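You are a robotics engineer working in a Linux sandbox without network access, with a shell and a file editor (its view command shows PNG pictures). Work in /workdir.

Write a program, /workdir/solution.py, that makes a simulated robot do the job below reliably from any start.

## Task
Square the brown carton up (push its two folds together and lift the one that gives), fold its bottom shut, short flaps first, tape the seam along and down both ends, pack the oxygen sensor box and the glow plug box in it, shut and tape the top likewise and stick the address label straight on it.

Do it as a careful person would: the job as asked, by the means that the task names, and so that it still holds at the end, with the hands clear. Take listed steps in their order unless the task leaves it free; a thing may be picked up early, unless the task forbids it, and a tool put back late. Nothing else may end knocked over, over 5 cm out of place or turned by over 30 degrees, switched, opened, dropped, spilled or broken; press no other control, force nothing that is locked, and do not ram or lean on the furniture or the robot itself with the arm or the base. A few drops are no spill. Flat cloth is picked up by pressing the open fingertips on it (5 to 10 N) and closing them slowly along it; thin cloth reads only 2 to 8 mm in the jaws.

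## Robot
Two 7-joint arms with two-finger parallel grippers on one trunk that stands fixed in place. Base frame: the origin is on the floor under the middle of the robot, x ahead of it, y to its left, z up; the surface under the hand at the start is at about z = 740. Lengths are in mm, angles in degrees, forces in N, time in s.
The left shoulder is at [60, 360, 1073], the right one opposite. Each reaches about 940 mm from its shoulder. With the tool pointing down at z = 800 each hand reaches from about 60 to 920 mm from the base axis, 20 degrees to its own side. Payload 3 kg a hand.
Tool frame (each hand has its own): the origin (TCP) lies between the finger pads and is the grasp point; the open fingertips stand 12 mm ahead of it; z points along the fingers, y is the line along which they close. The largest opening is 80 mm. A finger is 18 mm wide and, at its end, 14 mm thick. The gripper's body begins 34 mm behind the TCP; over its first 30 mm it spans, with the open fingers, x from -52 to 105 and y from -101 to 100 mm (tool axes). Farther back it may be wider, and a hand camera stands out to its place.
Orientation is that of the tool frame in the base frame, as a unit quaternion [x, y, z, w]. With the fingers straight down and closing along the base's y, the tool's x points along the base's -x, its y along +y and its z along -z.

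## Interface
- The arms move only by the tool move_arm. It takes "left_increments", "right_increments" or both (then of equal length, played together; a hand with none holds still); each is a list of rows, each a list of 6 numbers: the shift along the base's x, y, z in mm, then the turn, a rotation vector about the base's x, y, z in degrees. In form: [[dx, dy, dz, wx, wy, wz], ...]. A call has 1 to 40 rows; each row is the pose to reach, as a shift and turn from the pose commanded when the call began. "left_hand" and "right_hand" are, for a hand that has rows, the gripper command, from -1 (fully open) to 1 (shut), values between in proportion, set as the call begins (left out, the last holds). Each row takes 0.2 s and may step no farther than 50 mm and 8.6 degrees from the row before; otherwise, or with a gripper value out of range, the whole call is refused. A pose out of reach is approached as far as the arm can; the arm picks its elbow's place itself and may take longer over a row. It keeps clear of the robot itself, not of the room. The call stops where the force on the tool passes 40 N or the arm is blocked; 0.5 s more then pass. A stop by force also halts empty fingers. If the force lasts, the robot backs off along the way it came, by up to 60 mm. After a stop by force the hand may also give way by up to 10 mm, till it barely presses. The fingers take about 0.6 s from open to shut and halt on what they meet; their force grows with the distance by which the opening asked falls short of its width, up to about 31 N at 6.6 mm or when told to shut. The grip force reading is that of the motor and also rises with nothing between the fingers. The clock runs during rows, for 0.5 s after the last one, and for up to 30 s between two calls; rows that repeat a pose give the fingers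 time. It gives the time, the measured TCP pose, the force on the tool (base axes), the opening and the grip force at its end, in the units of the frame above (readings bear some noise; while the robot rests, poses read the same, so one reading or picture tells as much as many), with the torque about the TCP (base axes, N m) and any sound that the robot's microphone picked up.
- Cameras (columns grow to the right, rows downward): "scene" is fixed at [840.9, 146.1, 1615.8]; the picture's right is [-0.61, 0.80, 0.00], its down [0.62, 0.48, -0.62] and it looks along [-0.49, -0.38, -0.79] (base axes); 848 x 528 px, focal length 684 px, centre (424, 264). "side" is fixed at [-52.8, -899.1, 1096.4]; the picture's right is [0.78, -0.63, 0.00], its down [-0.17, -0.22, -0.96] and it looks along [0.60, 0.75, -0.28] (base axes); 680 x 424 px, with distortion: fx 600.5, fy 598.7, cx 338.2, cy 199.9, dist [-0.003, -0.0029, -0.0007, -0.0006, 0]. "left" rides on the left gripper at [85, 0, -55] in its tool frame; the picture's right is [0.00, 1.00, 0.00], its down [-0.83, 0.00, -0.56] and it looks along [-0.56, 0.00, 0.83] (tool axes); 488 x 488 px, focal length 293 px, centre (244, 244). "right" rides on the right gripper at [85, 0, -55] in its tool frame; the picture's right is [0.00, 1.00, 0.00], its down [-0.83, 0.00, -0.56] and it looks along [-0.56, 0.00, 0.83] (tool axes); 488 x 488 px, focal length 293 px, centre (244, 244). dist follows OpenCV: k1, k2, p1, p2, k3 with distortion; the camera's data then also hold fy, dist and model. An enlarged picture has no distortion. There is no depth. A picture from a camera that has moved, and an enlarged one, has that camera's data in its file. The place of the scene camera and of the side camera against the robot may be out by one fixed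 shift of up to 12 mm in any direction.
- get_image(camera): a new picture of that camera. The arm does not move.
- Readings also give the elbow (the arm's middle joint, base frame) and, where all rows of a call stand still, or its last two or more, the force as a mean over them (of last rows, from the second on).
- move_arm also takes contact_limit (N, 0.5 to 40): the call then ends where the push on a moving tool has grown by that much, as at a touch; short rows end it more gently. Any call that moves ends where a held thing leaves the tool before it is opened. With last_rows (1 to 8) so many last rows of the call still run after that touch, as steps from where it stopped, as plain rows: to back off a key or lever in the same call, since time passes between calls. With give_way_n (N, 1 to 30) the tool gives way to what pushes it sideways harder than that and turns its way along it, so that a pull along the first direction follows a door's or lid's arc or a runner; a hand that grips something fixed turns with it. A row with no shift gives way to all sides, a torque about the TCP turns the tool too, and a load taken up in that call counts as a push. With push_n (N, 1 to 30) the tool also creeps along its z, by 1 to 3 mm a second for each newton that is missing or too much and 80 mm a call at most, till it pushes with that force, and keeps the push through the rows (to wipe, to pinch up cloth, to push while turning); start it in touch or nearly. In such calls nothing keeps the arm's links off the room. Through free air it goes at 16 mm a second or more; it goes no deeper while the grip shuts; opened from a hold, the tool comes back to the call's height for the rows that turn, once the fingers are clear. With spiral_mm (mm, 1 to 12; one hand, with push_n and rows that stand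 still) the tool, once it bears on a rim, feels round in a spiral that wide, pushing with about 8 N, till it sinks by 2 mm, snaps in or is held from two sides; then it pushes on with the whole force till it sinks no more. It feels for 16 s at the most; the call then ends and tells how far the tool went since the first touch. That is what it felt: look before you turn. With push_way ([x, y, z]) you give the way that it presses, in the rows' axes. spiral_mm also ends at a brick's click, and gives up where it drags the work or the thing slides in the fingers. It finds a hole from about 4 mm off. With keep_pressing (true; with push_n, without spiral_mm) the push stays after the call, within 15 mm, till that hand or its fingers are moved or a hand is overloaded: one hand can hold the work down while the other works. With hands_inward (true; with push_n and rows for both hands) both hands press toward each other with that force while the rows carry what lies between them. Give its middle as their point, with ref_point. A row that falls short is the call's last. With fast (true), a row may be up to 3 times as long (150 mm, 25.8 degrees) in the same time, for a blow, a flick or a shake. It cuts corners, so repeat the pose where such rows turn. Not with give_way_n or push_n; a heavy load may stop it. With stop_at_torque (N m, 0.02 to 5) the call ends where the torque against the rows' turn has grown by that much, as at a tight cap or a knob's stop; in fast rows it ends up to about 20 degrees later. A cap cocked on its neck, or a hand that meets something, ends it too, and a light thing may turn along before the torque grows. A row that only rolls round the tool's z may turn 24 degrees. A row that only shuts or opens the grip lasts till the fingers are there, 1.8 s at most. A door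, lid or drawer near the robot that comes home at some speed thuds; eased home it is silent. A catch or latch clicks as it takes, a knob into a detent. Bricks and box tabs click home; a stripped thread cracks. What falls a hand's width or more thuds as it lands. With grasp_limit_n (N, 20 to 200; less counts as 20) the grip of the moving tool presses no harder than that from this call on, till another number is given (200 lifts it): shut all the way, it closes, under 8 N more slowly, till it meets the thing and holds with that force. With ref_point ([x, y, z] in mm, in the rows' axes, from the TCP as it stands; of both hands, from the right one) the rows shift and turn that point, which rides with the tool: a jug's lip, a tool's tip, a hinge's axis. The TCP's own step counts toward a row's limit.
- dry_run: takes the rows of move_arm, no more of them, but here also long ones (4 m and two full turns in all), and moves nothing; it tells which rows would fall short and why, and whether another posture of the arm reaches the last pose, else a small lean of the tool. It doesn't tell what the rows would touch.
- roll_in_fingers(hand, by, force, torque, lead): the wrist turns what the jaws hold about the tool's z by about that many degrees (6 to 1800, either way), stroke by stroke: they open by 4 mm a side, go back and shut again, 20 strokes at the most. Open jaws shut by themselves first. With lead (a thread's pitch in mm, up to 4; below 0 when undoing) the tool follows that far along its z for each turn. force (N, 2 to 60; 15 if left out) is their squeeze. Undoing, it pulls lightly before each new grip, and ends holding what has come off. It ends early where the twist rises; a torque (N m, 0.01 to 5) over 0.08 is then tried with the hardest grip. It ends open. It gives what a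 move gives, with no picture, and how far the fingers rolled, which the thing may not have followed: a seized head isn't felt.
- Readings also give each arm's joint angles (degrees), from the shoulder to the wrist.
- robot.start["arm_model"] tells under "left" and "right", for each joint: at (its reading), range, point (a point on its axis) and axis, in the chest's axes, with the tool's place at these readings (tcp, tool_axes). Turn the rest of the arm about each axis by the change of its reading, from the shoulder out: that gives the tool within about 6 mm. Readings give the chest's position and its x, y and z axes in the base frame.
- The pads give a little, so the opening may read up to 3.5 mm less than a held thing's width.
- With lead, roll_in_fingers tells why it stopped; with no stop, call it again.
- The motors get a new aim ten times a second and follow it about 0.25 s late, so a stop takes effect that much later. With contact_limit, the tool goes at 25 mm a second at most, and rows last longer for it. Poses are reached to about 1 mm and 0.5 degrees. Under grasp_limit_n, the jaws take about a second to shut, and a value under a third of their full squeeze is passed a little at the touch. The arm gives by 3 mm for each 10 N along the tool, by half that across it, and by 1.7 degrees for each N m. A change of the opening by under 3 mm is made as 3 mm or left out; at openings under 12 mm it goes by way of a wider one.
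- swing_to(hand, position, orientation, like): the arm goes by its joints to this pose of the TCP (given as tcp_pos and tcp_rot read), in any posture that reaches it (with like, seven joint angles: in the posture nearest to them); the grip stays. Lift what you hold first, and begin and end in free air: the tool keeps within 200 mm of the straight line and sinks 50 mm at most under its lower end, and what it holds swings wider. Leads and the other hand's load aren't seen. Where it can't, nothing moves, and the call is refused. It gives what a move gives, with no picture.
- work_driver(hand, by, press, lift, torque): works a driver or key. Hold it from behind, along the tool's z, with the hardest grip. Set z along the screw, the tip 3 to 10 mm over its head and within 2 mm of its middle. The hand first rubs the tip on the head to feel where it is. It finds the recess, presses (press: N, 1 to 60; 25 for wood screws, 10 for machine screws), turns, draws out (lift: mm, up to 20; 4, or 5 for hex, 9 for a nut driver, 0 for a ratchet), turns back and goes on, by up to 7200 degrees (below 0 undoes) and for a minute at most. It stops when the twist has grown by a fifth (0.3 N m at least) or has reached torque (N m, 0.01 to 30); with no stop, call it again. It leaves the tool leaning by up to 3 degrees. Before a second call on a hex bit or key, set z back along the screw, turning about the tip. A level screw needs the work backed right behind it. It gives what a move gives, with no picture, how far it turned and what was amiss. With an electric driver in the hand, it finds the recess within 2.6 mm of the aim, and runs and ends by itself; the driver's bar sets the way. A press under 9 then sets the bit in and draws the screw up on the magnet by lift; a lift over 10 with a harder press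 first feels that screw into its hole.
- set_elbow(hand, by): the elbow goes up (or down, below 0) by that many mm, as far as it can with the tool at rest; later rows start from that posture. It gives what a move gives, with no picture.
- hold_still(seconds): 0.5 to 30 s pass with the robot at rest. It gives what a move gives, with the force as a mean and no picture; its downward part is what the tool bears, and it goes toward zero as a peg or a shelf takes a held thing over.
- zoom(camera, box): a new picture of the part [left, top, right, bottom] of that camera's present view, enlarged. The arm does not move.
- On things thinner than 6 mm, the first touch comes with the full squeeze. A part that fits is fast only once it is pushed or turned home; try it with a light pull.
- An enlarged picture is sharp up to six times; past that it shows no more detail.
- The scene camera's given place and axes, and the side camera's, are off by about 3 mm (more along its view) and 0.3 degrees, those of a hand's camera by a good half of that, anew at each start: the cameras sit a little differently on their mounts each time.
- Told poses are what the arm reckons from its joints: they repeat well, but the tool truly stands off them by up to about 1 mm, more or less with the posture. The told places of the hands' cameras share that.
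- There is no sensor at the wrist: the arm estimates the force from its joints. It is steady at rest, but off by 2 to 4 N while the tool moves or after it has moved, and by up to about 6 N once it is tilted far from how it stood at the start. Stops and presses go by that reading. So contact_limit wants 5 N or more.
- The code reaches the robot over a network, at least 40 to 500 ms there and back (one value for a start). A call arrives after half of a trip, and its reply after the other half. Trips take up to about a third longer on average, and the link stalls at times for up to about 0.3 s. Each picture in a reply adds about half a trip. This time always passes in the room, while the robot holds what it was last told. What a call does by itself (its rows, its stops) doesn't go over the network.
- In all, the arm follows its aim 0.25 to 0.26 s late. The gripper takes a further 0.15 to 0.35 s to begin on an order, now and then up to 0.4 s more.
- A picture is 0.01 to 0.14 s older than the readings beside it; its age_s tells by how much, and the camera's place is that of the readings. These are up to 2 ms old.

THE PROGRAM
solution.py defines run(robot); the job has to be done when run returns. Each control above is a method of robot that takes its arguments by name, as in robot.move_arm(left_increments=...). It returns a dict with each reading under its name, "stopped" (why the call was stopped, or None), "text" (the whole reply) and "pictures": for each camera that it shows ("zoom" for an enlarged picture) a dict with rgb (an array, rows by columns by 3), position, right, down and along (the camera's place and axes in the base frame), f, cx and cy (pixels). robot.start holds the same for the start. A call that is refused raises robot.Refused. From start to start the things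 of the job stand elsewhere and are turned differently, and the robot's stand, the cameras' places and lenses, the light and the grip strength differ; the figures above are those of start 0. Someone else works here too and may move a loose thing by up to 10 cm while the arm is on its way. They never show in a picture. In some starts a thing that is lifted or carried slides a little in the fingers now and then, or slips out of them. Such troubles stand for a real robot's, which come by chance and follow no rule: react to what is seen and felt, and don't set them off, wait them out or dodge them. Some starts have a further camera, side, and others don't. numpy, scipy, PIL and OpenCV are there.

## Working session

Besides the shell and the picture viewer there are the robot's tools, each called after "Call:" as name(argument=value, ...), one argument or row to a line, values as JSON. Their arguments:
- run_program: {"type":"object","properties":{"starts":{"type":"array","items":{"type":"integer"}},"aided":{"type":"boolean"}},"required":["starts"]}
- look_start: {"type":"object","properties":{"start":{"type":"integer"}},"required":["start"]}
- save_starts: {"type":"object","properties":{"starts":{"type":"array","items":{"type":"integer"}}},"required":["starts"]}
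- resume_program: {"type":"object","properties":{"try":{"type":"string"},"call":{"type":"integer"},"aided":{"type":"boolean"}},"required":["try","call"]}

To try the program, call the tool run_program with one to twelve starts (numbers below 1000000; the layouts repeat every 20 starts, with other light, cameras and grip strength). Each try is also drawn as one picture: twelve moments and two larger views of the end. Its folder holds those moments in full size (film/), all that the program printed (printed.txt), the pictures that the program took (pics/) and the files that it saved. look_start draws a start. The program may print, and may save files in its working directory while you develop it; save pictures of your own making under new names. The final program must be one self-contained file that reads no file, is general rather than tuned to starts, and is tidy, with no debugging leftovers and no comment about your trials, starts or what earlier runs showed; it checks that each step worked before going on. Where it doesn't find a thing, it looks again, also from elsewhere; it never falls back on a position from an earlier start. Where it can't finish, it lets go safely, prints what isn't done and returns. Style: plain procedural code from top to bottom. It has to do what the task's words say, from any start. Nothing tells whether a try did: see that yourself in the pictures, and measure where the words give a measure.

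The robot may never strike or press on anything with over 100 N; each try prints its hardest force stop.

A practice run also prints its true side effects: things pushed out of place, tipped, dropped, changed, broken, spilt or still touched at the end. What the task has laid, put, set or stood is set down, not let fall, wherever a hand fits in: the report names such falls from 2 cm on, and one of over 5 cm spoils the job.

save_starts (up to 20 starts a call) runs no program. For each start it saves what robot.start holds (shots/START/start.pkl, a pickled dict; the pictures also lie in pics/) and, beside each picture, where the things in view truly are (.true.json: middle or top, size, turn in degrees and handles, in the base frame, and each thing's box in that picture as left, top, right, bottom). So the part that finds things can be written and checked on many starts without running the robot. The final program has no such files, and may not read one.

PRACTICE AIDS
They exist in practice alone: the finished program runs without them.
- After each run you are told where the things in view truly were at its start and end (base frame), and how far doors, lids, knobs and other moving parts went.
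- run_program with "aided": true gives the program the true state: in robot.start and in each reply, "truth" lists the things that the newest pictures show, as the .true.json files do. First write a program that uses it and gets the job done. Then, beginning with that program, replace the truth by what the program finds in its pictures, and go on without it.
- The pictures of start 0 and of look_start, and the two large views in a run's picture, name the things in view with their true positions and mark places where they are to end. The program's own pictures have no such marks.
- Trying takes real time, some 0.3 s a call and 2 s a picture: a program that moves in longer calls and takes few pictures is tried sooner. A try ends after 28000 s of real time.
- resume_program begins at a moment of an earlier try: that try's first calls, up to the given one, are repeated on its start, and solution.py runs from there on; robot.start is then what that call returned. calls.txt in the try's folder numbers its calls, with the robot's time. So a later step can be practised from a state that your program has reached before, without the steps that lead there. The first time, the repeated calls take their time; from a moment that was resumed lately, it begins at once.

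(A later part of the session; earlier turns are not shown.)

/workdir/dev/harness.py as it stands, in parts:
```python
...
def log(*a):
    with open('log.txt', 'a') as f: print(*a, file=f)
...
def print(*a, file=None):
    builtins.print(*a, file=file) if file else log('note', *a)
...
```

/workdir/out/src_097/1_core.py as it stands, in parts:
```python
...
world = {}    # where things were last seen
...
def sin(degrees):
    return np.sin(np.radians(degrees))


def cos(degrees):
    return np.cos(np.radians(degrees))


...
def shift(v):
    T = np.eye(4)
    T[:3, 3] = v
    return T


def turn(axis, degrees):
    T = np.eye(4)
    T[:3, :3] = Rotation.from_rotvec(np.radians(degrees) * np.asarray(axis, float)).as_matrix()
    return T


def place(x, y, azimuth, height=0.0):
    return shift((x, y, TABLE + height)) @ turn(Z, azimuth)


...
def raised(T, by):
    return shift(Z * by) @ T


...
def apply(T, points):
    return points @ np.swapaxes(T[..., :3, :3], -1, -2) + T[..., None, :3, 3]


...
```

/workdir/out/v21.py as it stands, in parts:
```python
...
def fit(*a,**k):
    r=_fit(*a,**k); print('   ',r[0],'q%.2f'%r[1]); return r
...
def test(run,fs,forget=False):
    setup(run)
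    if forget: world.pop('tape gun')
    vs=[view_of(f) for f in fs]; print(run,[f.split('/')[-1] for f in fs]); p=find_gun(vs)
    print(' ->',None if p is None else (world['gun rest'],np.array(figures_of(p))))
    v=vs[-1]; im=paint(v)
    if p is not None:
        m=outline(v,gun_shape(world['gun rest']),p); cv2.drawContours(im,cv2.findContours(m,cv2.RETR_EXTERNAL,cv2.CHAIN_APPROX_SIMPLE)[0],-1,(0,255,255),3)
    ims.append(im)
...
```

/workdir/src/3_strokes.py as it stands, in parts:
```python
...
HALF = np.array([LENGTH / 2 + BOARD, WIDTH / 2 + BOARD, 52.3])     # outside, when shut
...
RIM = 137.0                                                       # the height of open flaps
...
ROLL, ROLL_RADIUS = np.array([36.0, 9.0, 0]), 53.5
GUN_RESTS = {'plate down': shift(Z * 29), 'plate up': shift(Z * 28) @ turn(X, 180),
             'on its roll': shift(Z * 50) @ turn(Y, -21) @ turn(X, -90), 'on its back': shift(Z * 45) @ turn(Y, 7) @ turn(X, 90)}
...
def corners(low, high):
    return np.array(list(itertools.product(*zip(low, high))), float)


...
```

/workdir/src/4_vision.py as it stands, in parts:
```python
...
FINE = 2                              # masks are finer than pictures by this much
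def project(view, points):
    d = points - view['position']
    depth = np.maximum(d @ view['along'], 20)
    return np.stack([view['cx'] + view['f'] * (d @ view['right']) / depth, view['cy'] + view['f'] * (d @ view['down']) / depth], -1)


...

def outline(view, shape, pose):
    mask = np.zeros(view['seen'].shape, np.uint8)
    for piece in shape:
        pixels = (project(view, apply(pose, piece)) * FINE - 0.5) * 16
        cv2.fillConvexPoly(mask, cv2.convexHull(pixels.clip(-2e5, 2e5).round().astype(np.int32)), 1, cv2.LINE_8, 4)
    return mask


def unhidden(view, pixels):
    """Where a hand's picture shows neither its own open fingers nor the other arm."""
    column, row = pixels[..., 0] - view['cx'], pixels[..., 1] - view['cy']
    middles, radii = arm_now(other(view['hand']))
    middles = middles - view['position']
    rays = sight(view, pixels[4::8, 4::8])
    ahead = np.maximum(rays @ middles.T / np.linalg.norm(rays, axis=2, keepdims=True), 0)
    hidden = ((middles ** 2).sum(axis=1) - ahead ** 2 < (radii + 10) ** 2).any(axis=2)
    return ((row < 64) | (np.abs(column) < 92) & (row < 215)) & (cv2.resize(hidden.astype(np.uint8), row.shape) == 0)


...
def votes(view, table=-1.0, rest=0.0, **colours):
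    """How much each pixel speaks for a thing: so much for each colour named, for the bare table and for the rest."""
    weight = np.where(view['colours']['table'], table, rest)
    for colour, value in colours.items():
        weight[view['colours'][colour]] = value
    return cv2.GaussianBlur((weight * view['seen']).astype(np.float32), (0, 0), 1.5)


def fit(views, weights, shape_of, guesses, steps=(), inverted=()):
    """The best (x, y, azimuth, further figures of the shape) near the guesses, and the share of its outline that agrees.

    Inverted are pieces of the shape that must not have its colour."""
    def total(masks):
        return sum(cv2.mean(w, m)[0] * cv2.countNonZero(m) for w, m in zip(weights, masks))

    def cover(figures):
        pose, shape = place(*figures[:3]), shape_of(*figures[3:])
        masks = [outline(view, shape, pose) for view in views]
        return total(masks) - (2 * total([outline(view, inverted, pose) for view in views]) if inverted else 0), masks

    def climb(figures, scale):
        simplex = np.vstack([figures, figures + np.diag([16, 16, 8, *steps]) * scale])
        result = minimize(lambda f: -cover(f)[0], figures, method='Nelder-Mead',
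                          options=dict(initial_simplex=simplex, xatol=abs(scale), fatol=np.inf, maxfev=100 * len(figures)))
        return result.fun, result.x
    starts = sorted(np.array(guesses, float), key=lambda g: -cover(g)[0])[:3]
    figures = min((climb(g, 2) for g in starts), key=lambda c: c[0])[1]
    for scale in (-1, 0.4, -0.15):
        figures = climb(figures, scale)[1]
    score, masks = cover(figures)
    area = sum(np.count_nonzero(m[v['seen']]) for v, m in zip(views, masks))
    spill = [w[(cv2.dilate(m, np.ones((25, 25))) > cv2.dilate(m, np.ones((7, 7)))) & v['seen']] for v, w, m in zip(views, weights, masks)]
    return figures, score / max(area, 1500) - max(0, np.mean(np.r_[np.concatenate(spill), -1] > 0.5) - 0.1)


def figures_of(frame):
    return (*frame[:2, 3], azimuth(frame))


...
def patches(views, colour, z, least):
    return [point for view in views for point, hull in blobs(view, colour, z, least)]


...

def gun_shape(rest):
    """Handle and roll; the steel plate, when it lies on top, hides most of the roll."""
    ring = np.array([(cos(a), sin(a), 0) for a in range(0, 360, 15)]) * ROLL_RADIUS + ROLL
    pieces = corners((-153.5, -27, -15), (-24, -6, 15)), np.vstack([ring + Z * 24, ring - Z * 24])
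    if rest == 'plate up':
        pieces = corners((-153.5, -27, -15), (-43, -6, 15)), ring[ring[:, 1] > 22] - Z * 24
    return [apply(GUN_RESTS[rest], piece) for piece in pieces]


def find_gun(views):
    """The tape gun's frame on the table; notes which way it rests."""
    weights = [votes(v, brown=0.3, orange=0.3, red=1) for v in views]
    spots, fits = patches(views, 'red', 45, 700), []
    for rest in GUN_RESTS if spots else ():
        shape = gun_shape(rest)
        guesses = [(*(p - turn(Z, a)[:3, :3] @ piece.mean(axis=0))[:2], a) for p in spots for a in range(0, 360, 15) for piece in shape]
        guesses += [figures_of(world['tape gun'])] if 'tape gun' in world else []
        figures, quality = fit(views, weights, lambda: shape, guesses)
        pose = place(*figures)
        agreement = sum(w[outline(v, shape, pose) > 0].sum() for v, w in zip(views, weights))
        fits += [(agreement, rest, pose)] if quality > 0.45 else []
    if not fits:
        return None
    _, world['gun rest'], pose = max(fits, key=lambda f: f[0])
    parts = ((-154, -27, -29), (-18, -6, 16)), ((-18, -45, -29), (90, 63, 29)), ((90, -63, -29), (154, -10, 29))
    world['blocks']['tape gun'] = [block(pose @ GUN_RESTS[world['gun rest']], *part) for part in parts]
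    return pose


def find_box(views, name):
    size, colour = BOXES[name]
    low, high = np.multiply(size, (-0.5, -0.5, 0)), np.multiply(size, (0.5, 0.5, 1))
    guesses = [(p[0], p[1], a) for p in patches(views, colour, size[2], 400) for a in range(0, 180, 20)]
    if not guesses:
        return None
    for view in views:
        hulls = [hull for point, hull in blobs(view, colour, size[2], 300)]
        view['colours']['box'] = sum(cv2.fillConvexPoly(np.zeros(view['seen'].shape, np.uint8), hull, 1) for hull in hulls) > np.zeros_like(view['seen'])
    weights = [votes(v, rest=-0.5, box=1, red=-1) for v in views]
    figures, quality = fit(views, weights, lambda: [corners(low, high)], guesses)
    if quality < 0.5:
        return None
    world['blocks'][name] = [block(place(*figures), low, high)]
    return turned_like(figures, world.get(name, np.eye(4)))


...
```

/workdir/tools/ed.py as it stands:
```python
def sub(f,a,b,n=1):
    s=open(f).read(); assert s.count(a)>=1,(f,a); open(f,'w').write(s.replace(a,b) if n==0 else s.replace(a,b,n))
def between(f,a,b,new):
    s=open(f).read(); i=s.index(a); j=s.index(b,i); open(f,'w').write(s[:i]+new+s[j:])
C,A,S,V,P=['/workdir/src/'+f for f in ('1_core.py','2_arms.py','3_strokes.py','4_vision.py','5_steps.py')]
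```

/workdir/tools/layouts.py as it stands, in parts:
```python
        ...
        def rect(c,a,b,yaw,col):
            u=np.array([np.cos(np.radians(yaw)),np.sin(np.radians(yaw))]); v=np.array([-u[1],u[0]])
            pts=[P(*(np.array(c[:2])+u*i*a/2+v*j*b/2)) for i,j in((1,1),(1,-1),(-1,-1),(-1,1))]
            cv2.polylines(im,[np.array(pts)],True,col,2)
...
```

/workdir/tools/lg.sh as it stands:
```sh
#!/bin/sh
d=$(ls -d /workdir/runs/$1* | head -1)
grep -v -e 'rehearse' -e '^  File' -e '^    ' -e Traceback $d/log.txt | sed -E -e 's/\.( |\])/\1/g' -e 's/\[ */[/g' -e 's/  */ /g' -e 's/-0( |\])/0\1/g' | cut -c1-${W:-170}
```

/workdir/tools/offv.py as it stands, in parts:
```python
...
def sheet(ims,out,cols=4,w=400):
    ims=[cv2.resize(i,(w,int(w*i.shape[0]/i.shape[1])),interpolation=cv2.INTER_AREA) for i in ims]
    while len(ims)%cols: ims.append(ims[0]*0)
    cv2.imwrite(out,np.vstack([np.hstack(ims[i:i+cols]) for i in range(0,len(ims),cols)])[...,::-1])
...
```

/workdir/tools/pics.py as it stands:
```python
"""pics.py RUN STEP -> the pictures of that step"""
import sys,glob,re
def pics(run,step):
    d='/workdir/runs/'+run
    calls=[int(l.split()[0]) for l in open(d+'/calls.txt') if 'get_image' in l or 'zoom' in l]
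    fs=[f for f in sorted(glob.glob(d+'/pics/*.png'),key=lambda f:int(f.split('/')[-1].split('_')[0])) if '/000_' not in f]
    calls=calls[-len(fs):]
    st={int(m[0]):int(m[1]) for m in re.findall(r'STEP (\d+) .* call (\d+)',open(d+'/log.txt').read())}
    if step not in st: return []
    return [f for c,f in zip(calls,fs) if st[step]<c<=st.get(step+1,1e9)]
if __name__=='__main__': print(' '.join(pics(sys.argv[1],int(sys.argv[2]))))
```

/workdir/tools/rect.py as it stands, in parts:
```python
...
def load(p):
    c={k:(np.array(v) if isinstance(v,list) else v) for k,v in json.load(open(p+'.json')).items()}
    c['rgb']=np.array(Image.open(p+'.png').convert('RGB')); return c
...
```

View /workdir/out/t.png

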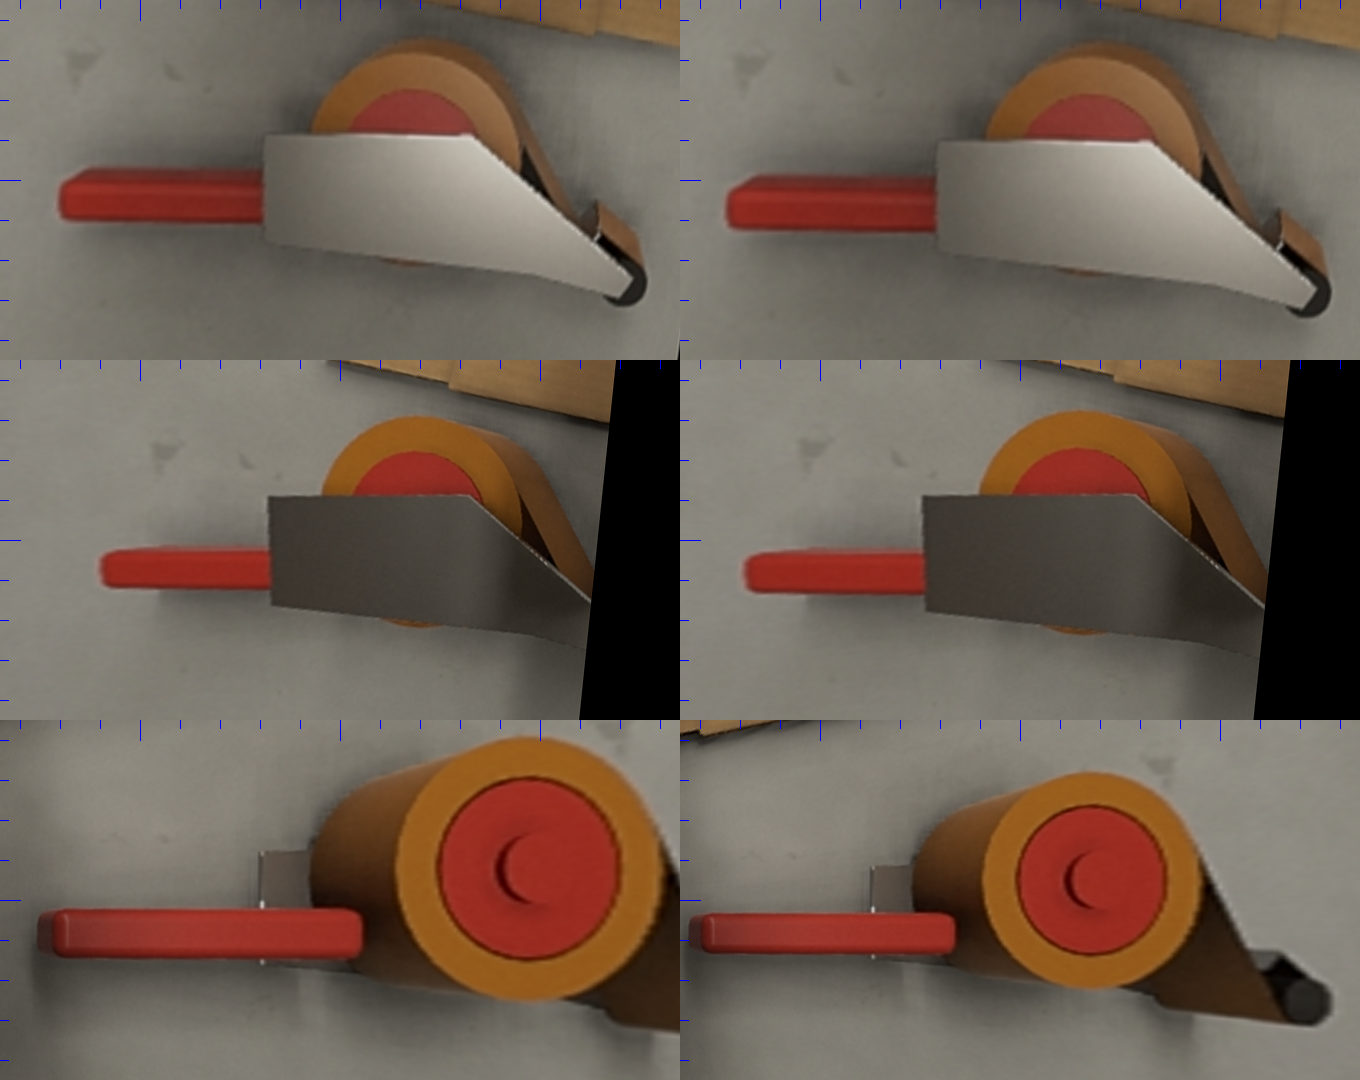

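```bash
cd /workdir && cat > out/e1.py <<'EOF'
exec(open('/workdir/tools/ed.py').read())
between(V,'def fit(views','    def climb','''def fit(views, weights, shape_of, guesses, steps=(), inverted=(), hiding=(), tries=3):
    """The best (x, y, azimuth, further figures of the shape) near the guesses, and the share of its outline that agrees.

    Inverted are pieces of the shape that must not have its colour; hiding are pieces of any colour that lie over it."""
    def total(masks):
        return sum(cv2.mean(w, m)[0] * cv2.countNonZero(m) for w, m in zip(weights, masks))

    def cover(figures):
        pose, shape = place(*figures[:3]), shape_of(*figures[3:])
        masks = [outline(view, shape, pose, hiding) for view in views]
        return total(masks) - (2 * total([outline(view, inverted, pose) for view in views]) if inverted else 0), masks

''')
sub(V,"key=lambda g: -cover(g)[0])[:3]","key=lambda g: -cover(g)[0])[:tries]")
between(V,'def outline(','def unhidden','''def outline(view, shape, pose, hiding=()):
    mask = np.zeros(view['seen'].shape, np.uint8)
    for pieces, shown in ((shape, 1), (hiding, 0)):
        for piece in pieces:
            pixels = (project(view, apply(pose, piece)) * FINE - 0.5) * 16
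            cv2.fillConvexPoly(mask, cv2.convexHull(pixels.clip(-2e5, 2e5).round().astype(np.int32)), shown, cv2.LINE_8, 4)
    return mask


''')
between(V,'def gun_shape','    if not fits:','''def gun_shape(rest):
    """Handle and roll, and the steel plate where it lies over them."""
    ring = np.array([(cos(a), sin(a), 0) for a in range(0, 360, 15)]) * ROLL_RADIUS + ROLL
    pieces = corners((-153.5, -27, -15), (-24, -6, 15)), np.vstack([ring + Z * 24, ring - Z * 24])
    plate = np.array([(x, y, -29) for x, y in ((-38, 22), (66, 22), (146, -49), (140, -58), (-38, -31))])
    return [apply(GUN_RESTS[rest], piece) for piece in pieces], [apply(GUN_RESTS[rest], plate)] * (rest == 'plate up')


def find_gun(views):
    """The tape gun's frame on the table; notes which way it rests."""
    weights = [votes(v, brown=0.3, orange=0.3, red=1) for v in views]
    spots, fits = patches(views, 'red', 35, 700), []
    for rest in GUN_RESTS if spots else ():
        shape, plate = gun_shape(rest)
        guesses = [(*(p - turn(Z, a)[:3, :3] @ piece.mean(axis=0))[:2], a) for p in spots for a in range(0, 360, 10) for piece in shape]
        guesses += [figures_of(world['tape gun'])] if 'tape gun' in world else []
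        figures, quality = fit(views, weights, lambda: shape, guesses, hiding=plate, tries=8)
        pose = place(*figures)
        agreement = sum(w[outline(v, shape, pose, plate) > 0].sum() for v, w in zip(views, weights))
        fits += [(agreement, rest, pose)] if quality > 0.45 else []
''')
sub(S,"'plate up': shift(Z * 28) @ turn(X, 180)","'plate up': shift(Z * 27) @ turn(Y, -3) @ turn(X, 180)")
EOF
python3 out/e1.py; sed -i "s/m=outline(v,gun_shape(world\['gun rest'\]),p)/m=outline(v,gun_shape(world['gun rest'])[0],p,gun_shape(world['gun rest'])[1])/" out/v21.py
cat > out/v24.py <<'EOF'
exec(open('/workdir/out/v21.py').read().split("if __name__")[0])
f=pics('099_start1',1)
test('099_start1',f[-4:],True); test('099_start1',f[-5:-4],True); test('099_start1',f[:1],True);test('099_start1',f[1:2],True)
f=pics('097_start9',6)
test('097_start9',f[2:3]);test('097_start9',f[6:7]);test('097_start9',f[7:11],True)
f=pics('097_start6',14); test('097_start6',f[7:9],True)
sheet(ims,'/workdir/out/t.png',4,400)
EOF
time python3 out/v24.py; grep -a 'gun ' runs/097_start6/log.txt | tail -3 | cut -c1-150
```

```text
099_start1 ['149_left.png', '150_right.png', '155_left.png', '156_right.png']
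    [ 389.6 -228.3   65. ] q0.30
    [ 356.6 -232.9  106.7] q0.30
    [ 455.7 -209.6    9.4] q0.30
    [ 422.3 -266.   154. ] q0.30
 -> None
099_start1 ['143_right.png']
    [ 475.3 -470.8  105.5] q0.27
    [ 521.4 -603.3  171.8] q0.48
    [ 468.5 -483.8  121.2] q0.27
    [ 467.2 -482.   118. ] q0.26
 -> ('plate up', array([ 521.4, -603.3,  171.8]))
099_start1 ['021_right.png']
    [ 535.5 -637.7  352.1] q0.66
    [ 334.2 -608.7  171.3] q0.97
    [ 530.8 -651.7  354.1] q0.51
    [ 528.8 -649.7   -4.9] q0.49
 -> ('plate down', array([ 535.5, -637.7,   -7.9]))
099_start1 ['024_right.png']
    [ 536.  -637.9   -8. ] q0.64
    [ 542.2 -634.1    7.4] q0.40
    [ 536.7 -642.7   -2.4] q0.36
    [ 524.8 -640.    -1.2] q0.23
 -> ('plate down', array([ 536. , -637.9,   -8. ]))
097_start9 ['181_right.png']
    [ 507.4 -538.    13.2] q0.61
    [ 484.2 -587.   232. ] q0.42
    [ 490.1 -546.1   33. ] q0.54
    [ 494.5 -544.9   34. ] q0.55
 -> ('plate down', array([ 507.4, -538. ,   13.2]))
097_start9 ['233_right.png']
    [ 398.8 -649.3  202.6] q0.18
    [ 448.1 -655.8  237.1] q0.32
    [ 417.5 -628.1  205.3] q0.15
    [ 376.3 -631.6  198.7] q0.15
 -> None
097_start9 ['238_left.png', '239_right.png', '244_left.png', '245_right.png']
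    [ 163.4 -667.8  224.4] q0.00
    [ 453.2 -597.    65.3] q0.61
    [ 111.7 -567.   101.9] q0.00
    [ 131.9 -675.   246.2] q0.00
 -> ('plate up', array([ 453.2, -597. ,   65.3]))
097_start6 ['425_left.png', '426_right.png']
    [ 408.9 -866.3  279.3] q0.01
    [ 352.3 -619.4  106.3] q0.62
    [ 390.7 -834.2  282.8] q-0.02
    [ 387.1 -826.   281.8] q-0.03
 -> ('plate up', array([ 352.3, -619.4,  106.3]))
 gun None [351.0, -618.0, 767.0] 107.0
 gun None [351.0, -618.0, 767.0] 107.0
 gun None [351.0, -618.0, 767.0] 107.0
real	0m25.021s
user	0m24.650s
sys	0m0.307s
```

View /workdir/out/t.png

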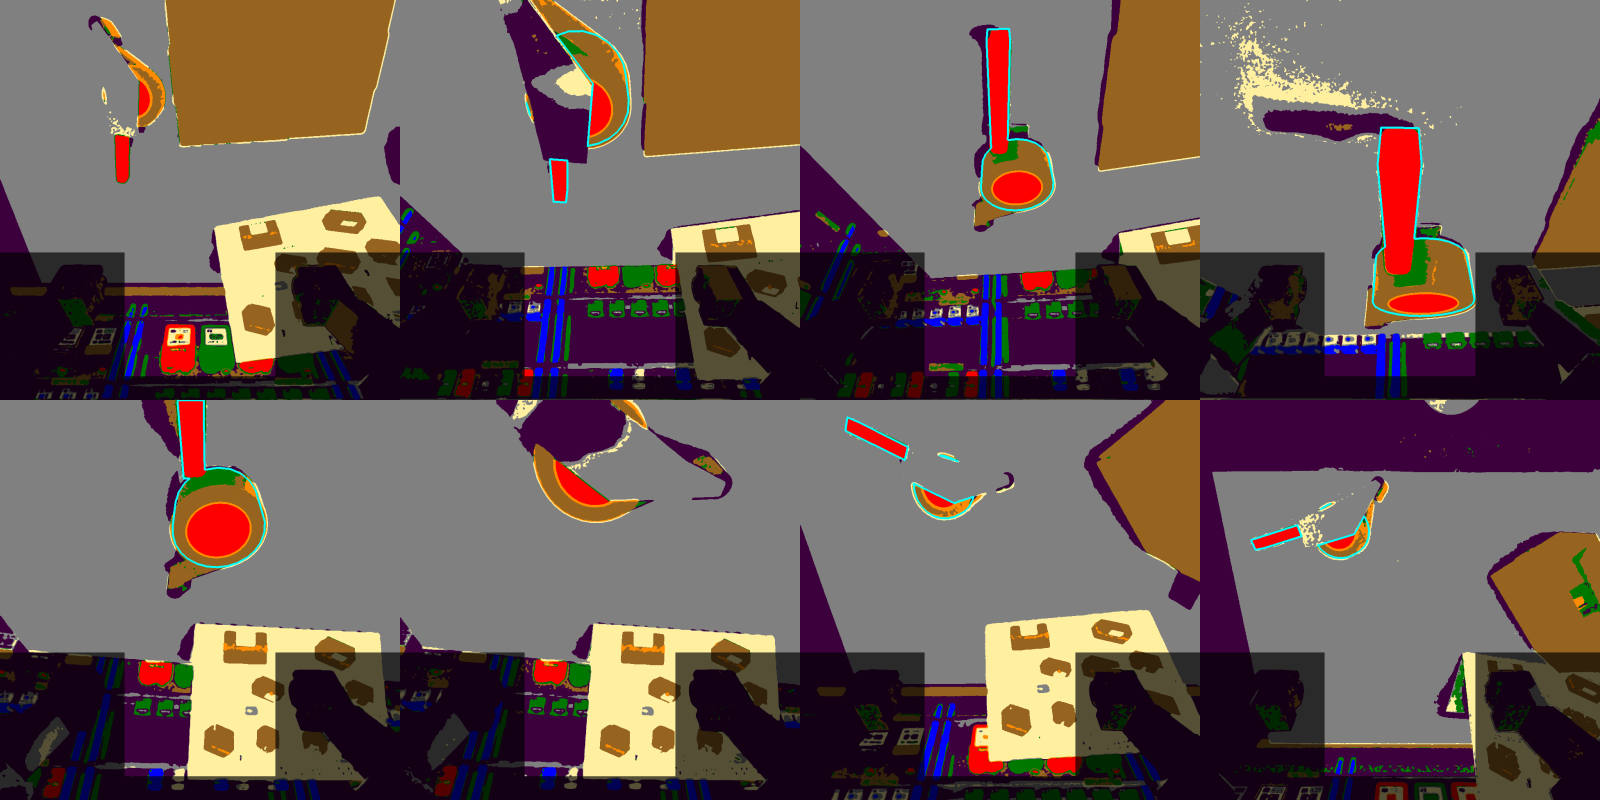

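```bash
cd /workdir && cat > out/e2.py <<'EOF'
exec(open('/workdir/tools/ed.py').read())
sub(V,"""    weights = [votes(v, brown=0.3, orange=0.3, red=1) for v in views]
    spots""","""    for view in views:
        colours, scale = view['colours'], (view['ground'] - view['position']) @ view['along'] / view['f'] / FINE
        from_red = cv2.distanceTransform((~colours['red']).astype(np.uint8), cv2.DIST_L2, 3) * scale
        colours['tape'] = (colours['brown'] | colours['orange']) & (from_red < 85)
    weights = [votes(v, brown=-0.2, tape=0.3, red=1) for v in views]
    spots""")
EOF
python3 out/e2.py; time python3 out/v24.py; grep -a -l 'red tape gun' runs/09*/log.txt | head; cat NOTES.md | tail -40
```

```text
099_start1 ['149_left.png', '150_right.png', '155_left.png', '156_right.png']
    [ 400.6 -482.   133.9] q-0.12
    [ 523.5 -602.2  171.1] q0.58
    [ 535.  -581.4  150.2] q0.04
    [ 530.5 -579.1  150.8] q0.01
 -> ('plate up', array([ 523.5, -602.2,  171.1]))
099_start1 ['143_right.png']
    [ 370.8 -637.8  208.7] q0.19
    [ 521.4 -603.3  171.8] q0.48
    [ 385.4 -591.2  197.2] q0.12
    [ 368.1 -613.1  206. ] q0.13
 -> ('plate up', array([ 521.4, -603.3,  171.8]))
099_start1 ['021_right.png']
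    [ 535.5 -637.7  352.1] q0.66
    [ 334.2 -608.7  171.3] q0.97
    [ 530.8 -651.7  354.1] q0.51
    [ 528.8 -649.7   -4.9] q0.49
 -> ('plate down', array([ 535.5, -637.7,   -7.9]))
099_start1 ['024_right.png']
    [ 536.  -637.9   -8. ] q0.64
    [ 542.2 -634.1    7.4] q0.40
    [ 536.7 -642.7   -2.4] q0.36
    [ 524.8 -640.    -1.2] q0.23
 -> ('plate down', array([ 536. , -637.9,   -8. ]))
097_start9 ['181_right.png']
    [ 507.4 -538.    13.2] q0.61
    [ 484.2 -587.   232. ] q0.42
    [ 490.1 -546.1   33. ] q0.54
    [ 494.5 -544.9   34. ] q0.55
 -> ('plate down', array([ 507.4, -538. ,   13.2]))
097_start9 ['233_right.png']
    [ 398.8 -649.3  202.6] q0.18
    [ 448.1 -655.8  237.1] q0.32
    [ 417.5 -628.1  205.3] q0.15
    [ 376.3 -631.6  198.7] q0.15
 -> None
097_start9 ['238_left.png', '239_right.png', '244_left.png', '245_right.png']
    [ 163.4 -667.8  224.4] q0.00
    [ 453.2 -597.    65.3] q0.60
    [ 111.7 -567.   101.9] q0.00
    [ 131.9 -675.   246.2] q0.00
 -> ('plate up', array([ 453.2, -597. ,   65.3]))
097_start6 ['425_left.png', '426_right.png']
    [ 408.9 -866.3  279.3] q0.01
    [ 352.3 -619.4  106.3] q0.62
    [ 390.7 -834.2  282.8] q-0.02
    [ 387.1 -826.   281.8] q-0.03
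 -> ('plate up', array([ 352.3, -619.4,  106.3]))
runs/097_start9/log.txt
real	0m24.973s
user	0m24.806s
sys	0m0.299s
```

```bash
cd /workdir; for s in 1 7 8; do echo == $s; W=260 tools/lg.sh 097_start$s | awk '/STEP 6/,/STEP 7/' | grep -a -B9 -A9 'note slip' | sed -E 's/L\[[^]]*\] F(\[[^]]*\]) o[0-9]+/LF\1/; s/\|.*//' | cut -c1-130; done; grep -a 'note slip' runs/097*/log.txt | cut -c10-80
```

```text
== 1
 #152 move_ LF[-1 -1 5] R[696 -123 1180] F[1 -4 -3] o22.1 [-0.6 0.2 0 ] 
 #153 move_ LF[-1 0 10] R[696 -123 1180] F[1 -4 -3] o22.1 [-0.6 0.2 0.1] 
 #154 move_ LF[-1 0 10] R[685 -128 1064] F[0 -6 -3] o22.1 [-0.3 -0.1 -0.2] 
 #155 move_ LF[0 -1 10] R[657 -142 1127] F[2 -5 -4] o22.1 ['heard: rip, rip'] [-0.3 0.3 0 ] 
 #156 move_ LF[0 -1 10] R[656 -142 1126] F[2 -5 -4] o22.1 [-0.5 0.2 0.2] 
 #157 move_ LF[0 -1 10] R[656 -141 1125] F[2 -5 -3] o22.1 [-0.5 0.2 0.1] 
 #158 move_ LF[-1 0 11] R[657 -142 1122] F[1 -6 -3] o22.1 [-0.6 0.2 0 ] 
 #159 move_ LF[0 -1 10] R[657 -141 1121] F[2 -6 -1] o22.1 [-0.5 0.2 0 ] 
 #160 move_ LF[0 -1 10] R[657 -142 1121] F[3 -6 4] o22.1 [-0.4 0.2 0 ] 
note slip [-1.4 0 0.4]
 #161 move_ LF[0 0 9] R[610 -163 1112] F[3 -6 6] o22.1 ['heard: rip, rip'] [-0.8 0.5 0 ] 
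 #162 move_ LF[0 0 1] R[610 -163 1112] F[1 -6 5] o22.1 [-0.6 0.4 -0.3] 
 #163 move_ LF[-1 0 1] R[430 -248 1116] F[1 -3 -1] o22.1 ['heard: rip, rip, rip'] [-0.4 0.2 0 ] 
 #164 move_ LF[-1 0 0] R[430 -248 1116] F[1 -4 -1] o22.1 [-0.6 0.2 -0.1] gap21 
 #165 move_ LF[-1 1 11] R[430 -248 1116] F[1 -4 -1] o22.1 [-0.6 0.2 -0.1] gap24 
 #166 move_ LF[0 2 10] R[291 -312 1077] F[2 -3 -1] o22.1 ['heard: snap, rip'] [-0.8 0.3 0.4] 
 #167 move_ LF[-1 1 10] R[283 -316 1012] F[0 -5 -2] o22.7 [-0.7 0.7 0 ] 
 #168 move_ LF[-1 2 11] R[318 -300 1046] F[0 -4 -3] o22.7 [-0.5 0.2 0.1] 
 #169 move_ LF[-2 0 3] R[316 -301 1172] F[1 -5 -4] o22.7 [-0.5 0.4 -0.1] 
== 7
 #160 move_ LF[1 -2 9] R[640 -167 1127] F[-1 -1 -7] o22.1 ['heard: rip'] [0.1 -0.1 -0.2] 
 #161 move_ LF[1 -2 9] R[640 -167 1126] F[-1 0 -7] o22.1 [0 -0.1 -0.1] 
 #162 move_ LF[1 -2 9] R[640 -166 1124] F[-1 0 -8] o22.1 [0.1 -0.1 -0.1] 
 #163 move_ LF[1 -2 9] R[640 -166 1122] F[-1 -1 -6] o22.1 [-0.1 -0.1 -0.1] 
 #164 move_ LF[1 -2 9] R[640 -166 1120] F[-2 0 -6] o22.1 [-0.2 -0.2 -0.1] 
 #165 move_ LF[1 -2 9] R[641 -167 1117] F[-1 -1 -6] o22.1 [0 -0.1 -0.1] 
 #166 move_ LF[0 -2 9] R[640 -166 1116] F[-1 -2 -6] o22.1 [0 -0.2 -0.1] 
 #167 move_ LF[1 -2 9] R[640 -166 1116] F[0 -2 0] o22.1 ['heard: rip'] [0 -0.1 -0.1] 
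 #168 move_ LF[1 -2 9] R[640 -166 1116] F[1 -2 4] o22.1 [0 -0.1 -0.1] 
note slip [-6.2 0 1.9]
 #169 move_ LF[1 -2 9] R[593 -187 1107] F[0 1 3] o22.1 ['heard: rip, rip'] [0 0.5 -0.2] 
 #170 move_ LF[-2 -1 0] R[593 -188 1107] F[-2 0 2] o22.1 [-0.1 0.5 -0.2] 
 #171 move_ LF[0 -1 0] R[414 -269 1113] F[-2 2 -1] o22.1 ['heard: rip, rip, rip, rip'] [0.2 -0.4 -0.1] 
 #172 move_ LF[0 -2 2] R[414 -270 1112] F[-2 0 1] o22.1 [0.3 -0.4 -0.1] gap18 
 #173 move_ LF[-2 -2 7] R[414 -270 1112] F[-2 -2 1] o22.1 [0.2 -0.4 -0.2] gap20 
 #174 move_ LF[-1 -3 8] R[274 -333 1072] F[-3 0 -8] o22.1 ['heard: rip, rip'] [0.2 0.2 -0.3] 
 #175 move_ LF[4 1 10] R[268 -336 1008] F[-9 -4 -5] o22.1 ['heard: rip'] [-0.4 0.6 -0.1] 
 #176 move_ LF[1 0 7] R[302 -320 1041] F[-5 -3 -5] o22.1 ['heard: snap'] [0 0.4 -0.3] 
 #177 move_ LF[-1 -2 1] R[300 -321 1168] F[-3 0 -7] o22.1 [0.1 0 -0.3] 
== 8
 #153 move_ LF[0 0 3] R[586 19 1179] F[2 2 -3] o22.0 [-0.1 -0.2 0.1] 
 #154 move_ LF[0 0 12] R[586 19 1180] F[1 2 -4] o22.0 [0 -0.2 0.1] 
 #155 move_ LF[0 0 12] R[578 11 1062] F[1 2 -2] o22.0 [-0.3 -0.5 0.3] 
 #156 move_ LF[0 0 11] R[554 -10 1127] F[1 5 -3] o22.0 ['heard: rip, rip'] [-0.3 -0.2 0.4] 
 #157 move_ LF[0 0 11] R[554 -10 1126] F[1 4 -3] o22.0 [-0.3 -0.2 0.4] 
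 #158 move_ LF[0 -1 11] R[554 -9 1124] F[0 4 -2] o22.0 [-0.3 -0.2 0.5] 
 #159 move_ LF[0 0 11] R[554 -9 1121] F[1 3 -3] o22.0 [-0.3 -0.4 0.5] 
 #160 move_ LF[0 0 11] R[554 -9 1120] F[1 4 -1] o22.0 ['heard: rip'] [-0.3 -0.3 0.6] 
 #161 move_ LF[0 0 11] R[554 -10 1120] F[1 4 5] o22.0 [-0.2 -0.1 0.5] 
note slip [-1.4 0 0.4]
 #162 move_ LF[-1 0 11] R[515 -43 1111] F[2 4 4] o22.0 ['heard: rip, rip'] [-0.1 0.1 0.5] 
 #163 move_ LF[0 -2 1] R[515 -43 1111] F[2 4 4] o22.0 [-0.3 0 0.4] 
 #164 move_ LF[0 0 0] R[365 -175 1115] F[-2 4 1] o22.0 ['heard: rip, rip, rip, rip'] [0.1 -0.2 0 ] 
 #165 move_ LF[-1 3 1] R[365 -175 1115] F[-2 4 1] o22.0 [0 -0.4 0.1] gap21 
 #166 move_ LF[-1 2 14] R[365 -175 1115] F[-1 4 0] o22.0 [0 -0.4 0.1] gap23 
 #167 move_ LF[0 1 13] R[250 -276 1076] F[0 3 -2] o22.0 ['heard: rip, rip'] [-0.3 -0.2 0.2] 
 #168 move_ LF[0 2 14] R[244 -281 1010] F[-2 -1 -1] o22.0 ['heard: rip, rip'] [-0.6 0.1 0.4] 
 #169 move_ LF[0 2 14] R[272 -255 1044] F[-1 4 -5] o22.0 [-0.1 0 0.1] 
 #170 move_ LF[-1 0 -1] R[270 -258 1171] F[1 2 -3] o22.0 ['heard: snap'] [-0.3 -0.2 0 ] 
start1/log.txt:note slip [-1.4  0.   0.4]
start1/log.txt:note slip [-0.5 -0.   0.1]
start10/log.txt:note slip [-6.2 -0.   1.9]
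start11/log.txt:note slip [-4.3  0.   1.3]
start11/log.txt:note slip [-3.3 -0.   1. ]
start2/log.txt:note slip [-1.4  0.   0.4]
start2/log.txt:note slip [-2.4 -0.   0.7]
start6/log.txt:note slip [-4.3 -0.   1.3]
start7/log.txt:note slip [-6.2 -0.   1.9]
start7/log.txt:note slip [-5.3 -0.   1.6]
start8/log.txt:note slip [-1.4 -0.   0.4]
start8/log.txt:note slip [ 0.5  0.  -0.1]
start9/log.txt:note slip [-4.3 -0.   1.3]
```

```bash
cd /workdir && cat > out/v25.py <<'EOF'
exec(open('/workdir/out/v21.py').read().split("if __name__")[0])
def band(v,frame):
    s,y=np.meshgrid(np.arange(-175,175,1.),np.arange(-70,70,1.))
    x=np.clip(s,-HALF[0],HALF[0]); z=HALF[2]-np.abs(s-x)
    px=project(v,apply(frame,np.stack([x,y,z],-1))).astype(np.float32)-.5
    return cv2.remap(v['rgb'],px[...,0],px[...,1],cv2.INTER_CUBIC)
out=[]
for n in (1,2,7,8,11):
  for step,h in ((7,RIM),(15,HALF[2])):
    run='097_start%d'%n
    w=pickle.load(open('/workdir/runs/%s/state%d.pkl'%(run,step),'rb'))[1]
    for p in pics(run,step)[:2]:
        c=rect.load(p[:-4]); out.append(band(c,raised(w['carton'],h)))
sheet(out,'/workdir/out/t.png',4,350)
EOF
python3 out/v25.py
```

```text
(no output)
```

View /workdir/out/t.png

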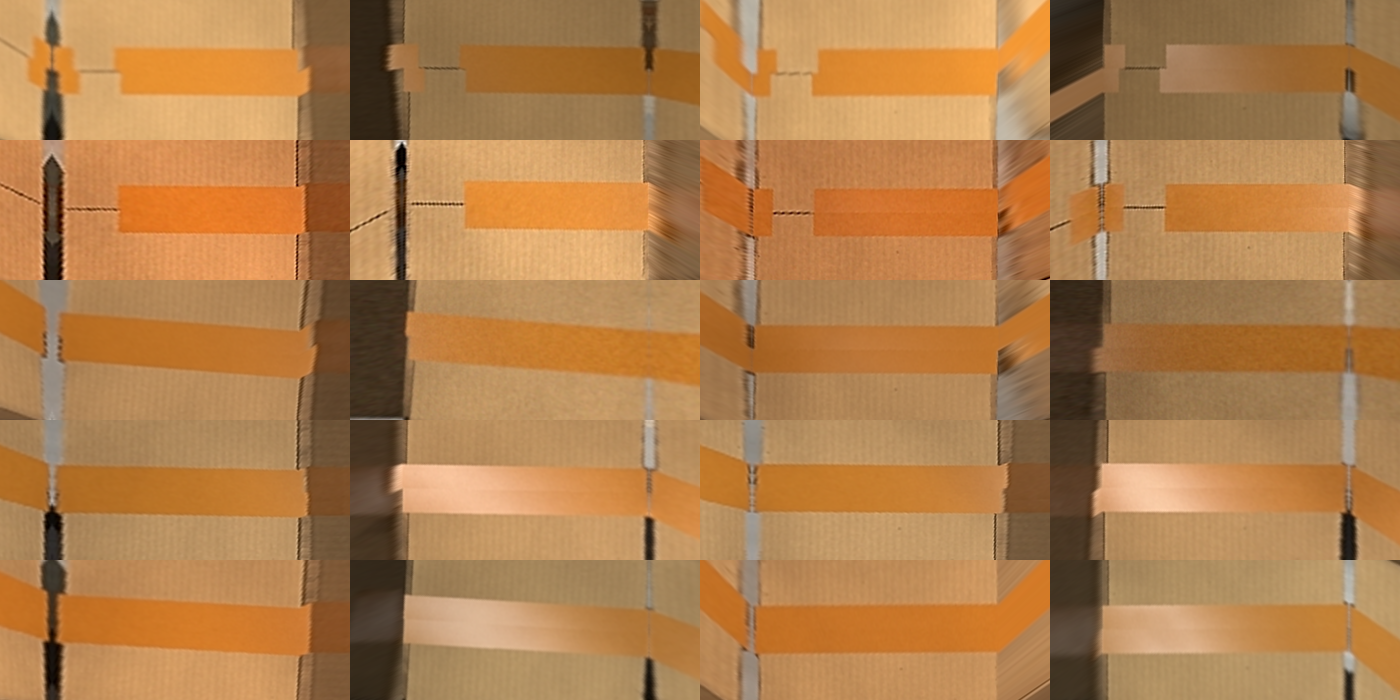

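```bash
cd /workdir && cat > out/v26.py <<'EOF'
exec(open('/workdir/out/v21.py').read().split("if __name__")[0])
import re
def contrast(view,frame):
    along = np.r_[-28:-8:4, 10:236:6, 255:276:4] - HALF[0]
    s, y = np.meshgrid(along, (-8, 8, -52, 52), indexing='ij')
    x = s.clip(-HALF[0], HALF[0])
    points = apply(frame, np.stack([x, y, HALF[2] - np.abs(s - x)], axis=-1))
    rgb = cv2.remap(cv2.GaussianBlur(view['rgb'].astype(np.float32) + 1, (0, 0), 1.5), project(view, points).astype(np.float32) - 0.5, None, cv2.INTER_LINEAR)
    tint = np.log(rgb / rgb[..., 1:2])
    c=np.linalg.norm(tint[:, :2] - tint[:, 2:].mean(axis=1, keepdims=True), axis=2).min(axis=1)
    facing=np.sign(s - x)[:,0]*apply(np.linalg.inv(frame), view['position'])[0]
    return c*((s==x)[:,0]|(facing>HALF[0]+60))
for n in (1,2,7,8,11):
  for step,h in ((7,RIM),(15,HALF[2])):
    run='097_start%d'%n
    t=open('/workdir/runs/%s/log.txt'%run).read().split('STEP %d '%step)[1]
    l=re.search(r'\n carton [a-z ]+\[([^]]*)\].*',t); f=list(map(float,l[1].split())); print(n,step,f,l[0].split('true')[1][30:60])
    for p in pics(run,step)[:2]:
        c=rect.load(p[:-4]); print(' '.join('%2d'%min(99,k*100) for k in contrast(c,place(*f,h))))
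EOF
python3 out/v26.py
```

```text
1 7 [520.0, -204.1, 26.3] yaw -154.0 tilt 90 mid [ 519.5Traceback (most recent call last):
  File "/workdir/out/v26.py", line 19, in <module>
    c=rect.load(p[:-4]); print(' '.join('%2d'%min(99,k*100) for k in contrast(c,place(*f,h))))
                                                                     ~~~~~~~~^^^^^^^^^^^^^^^
  File "/workdir/out/v26.py", line 11, in contrast
    facing=np.sign(s - x)[:,0]*apply(np.linalg.inv(frame), view['position'])[0]
           ~~~~~~~~~~~~~~~~~~~^~~~~~~~~~~~~~~~~~~~~~~~~~~~~~~~~~~~~~~~~~~~~~~~~
ValueError: operands could not be broadcast together with shapes (49,) (3,) 
```

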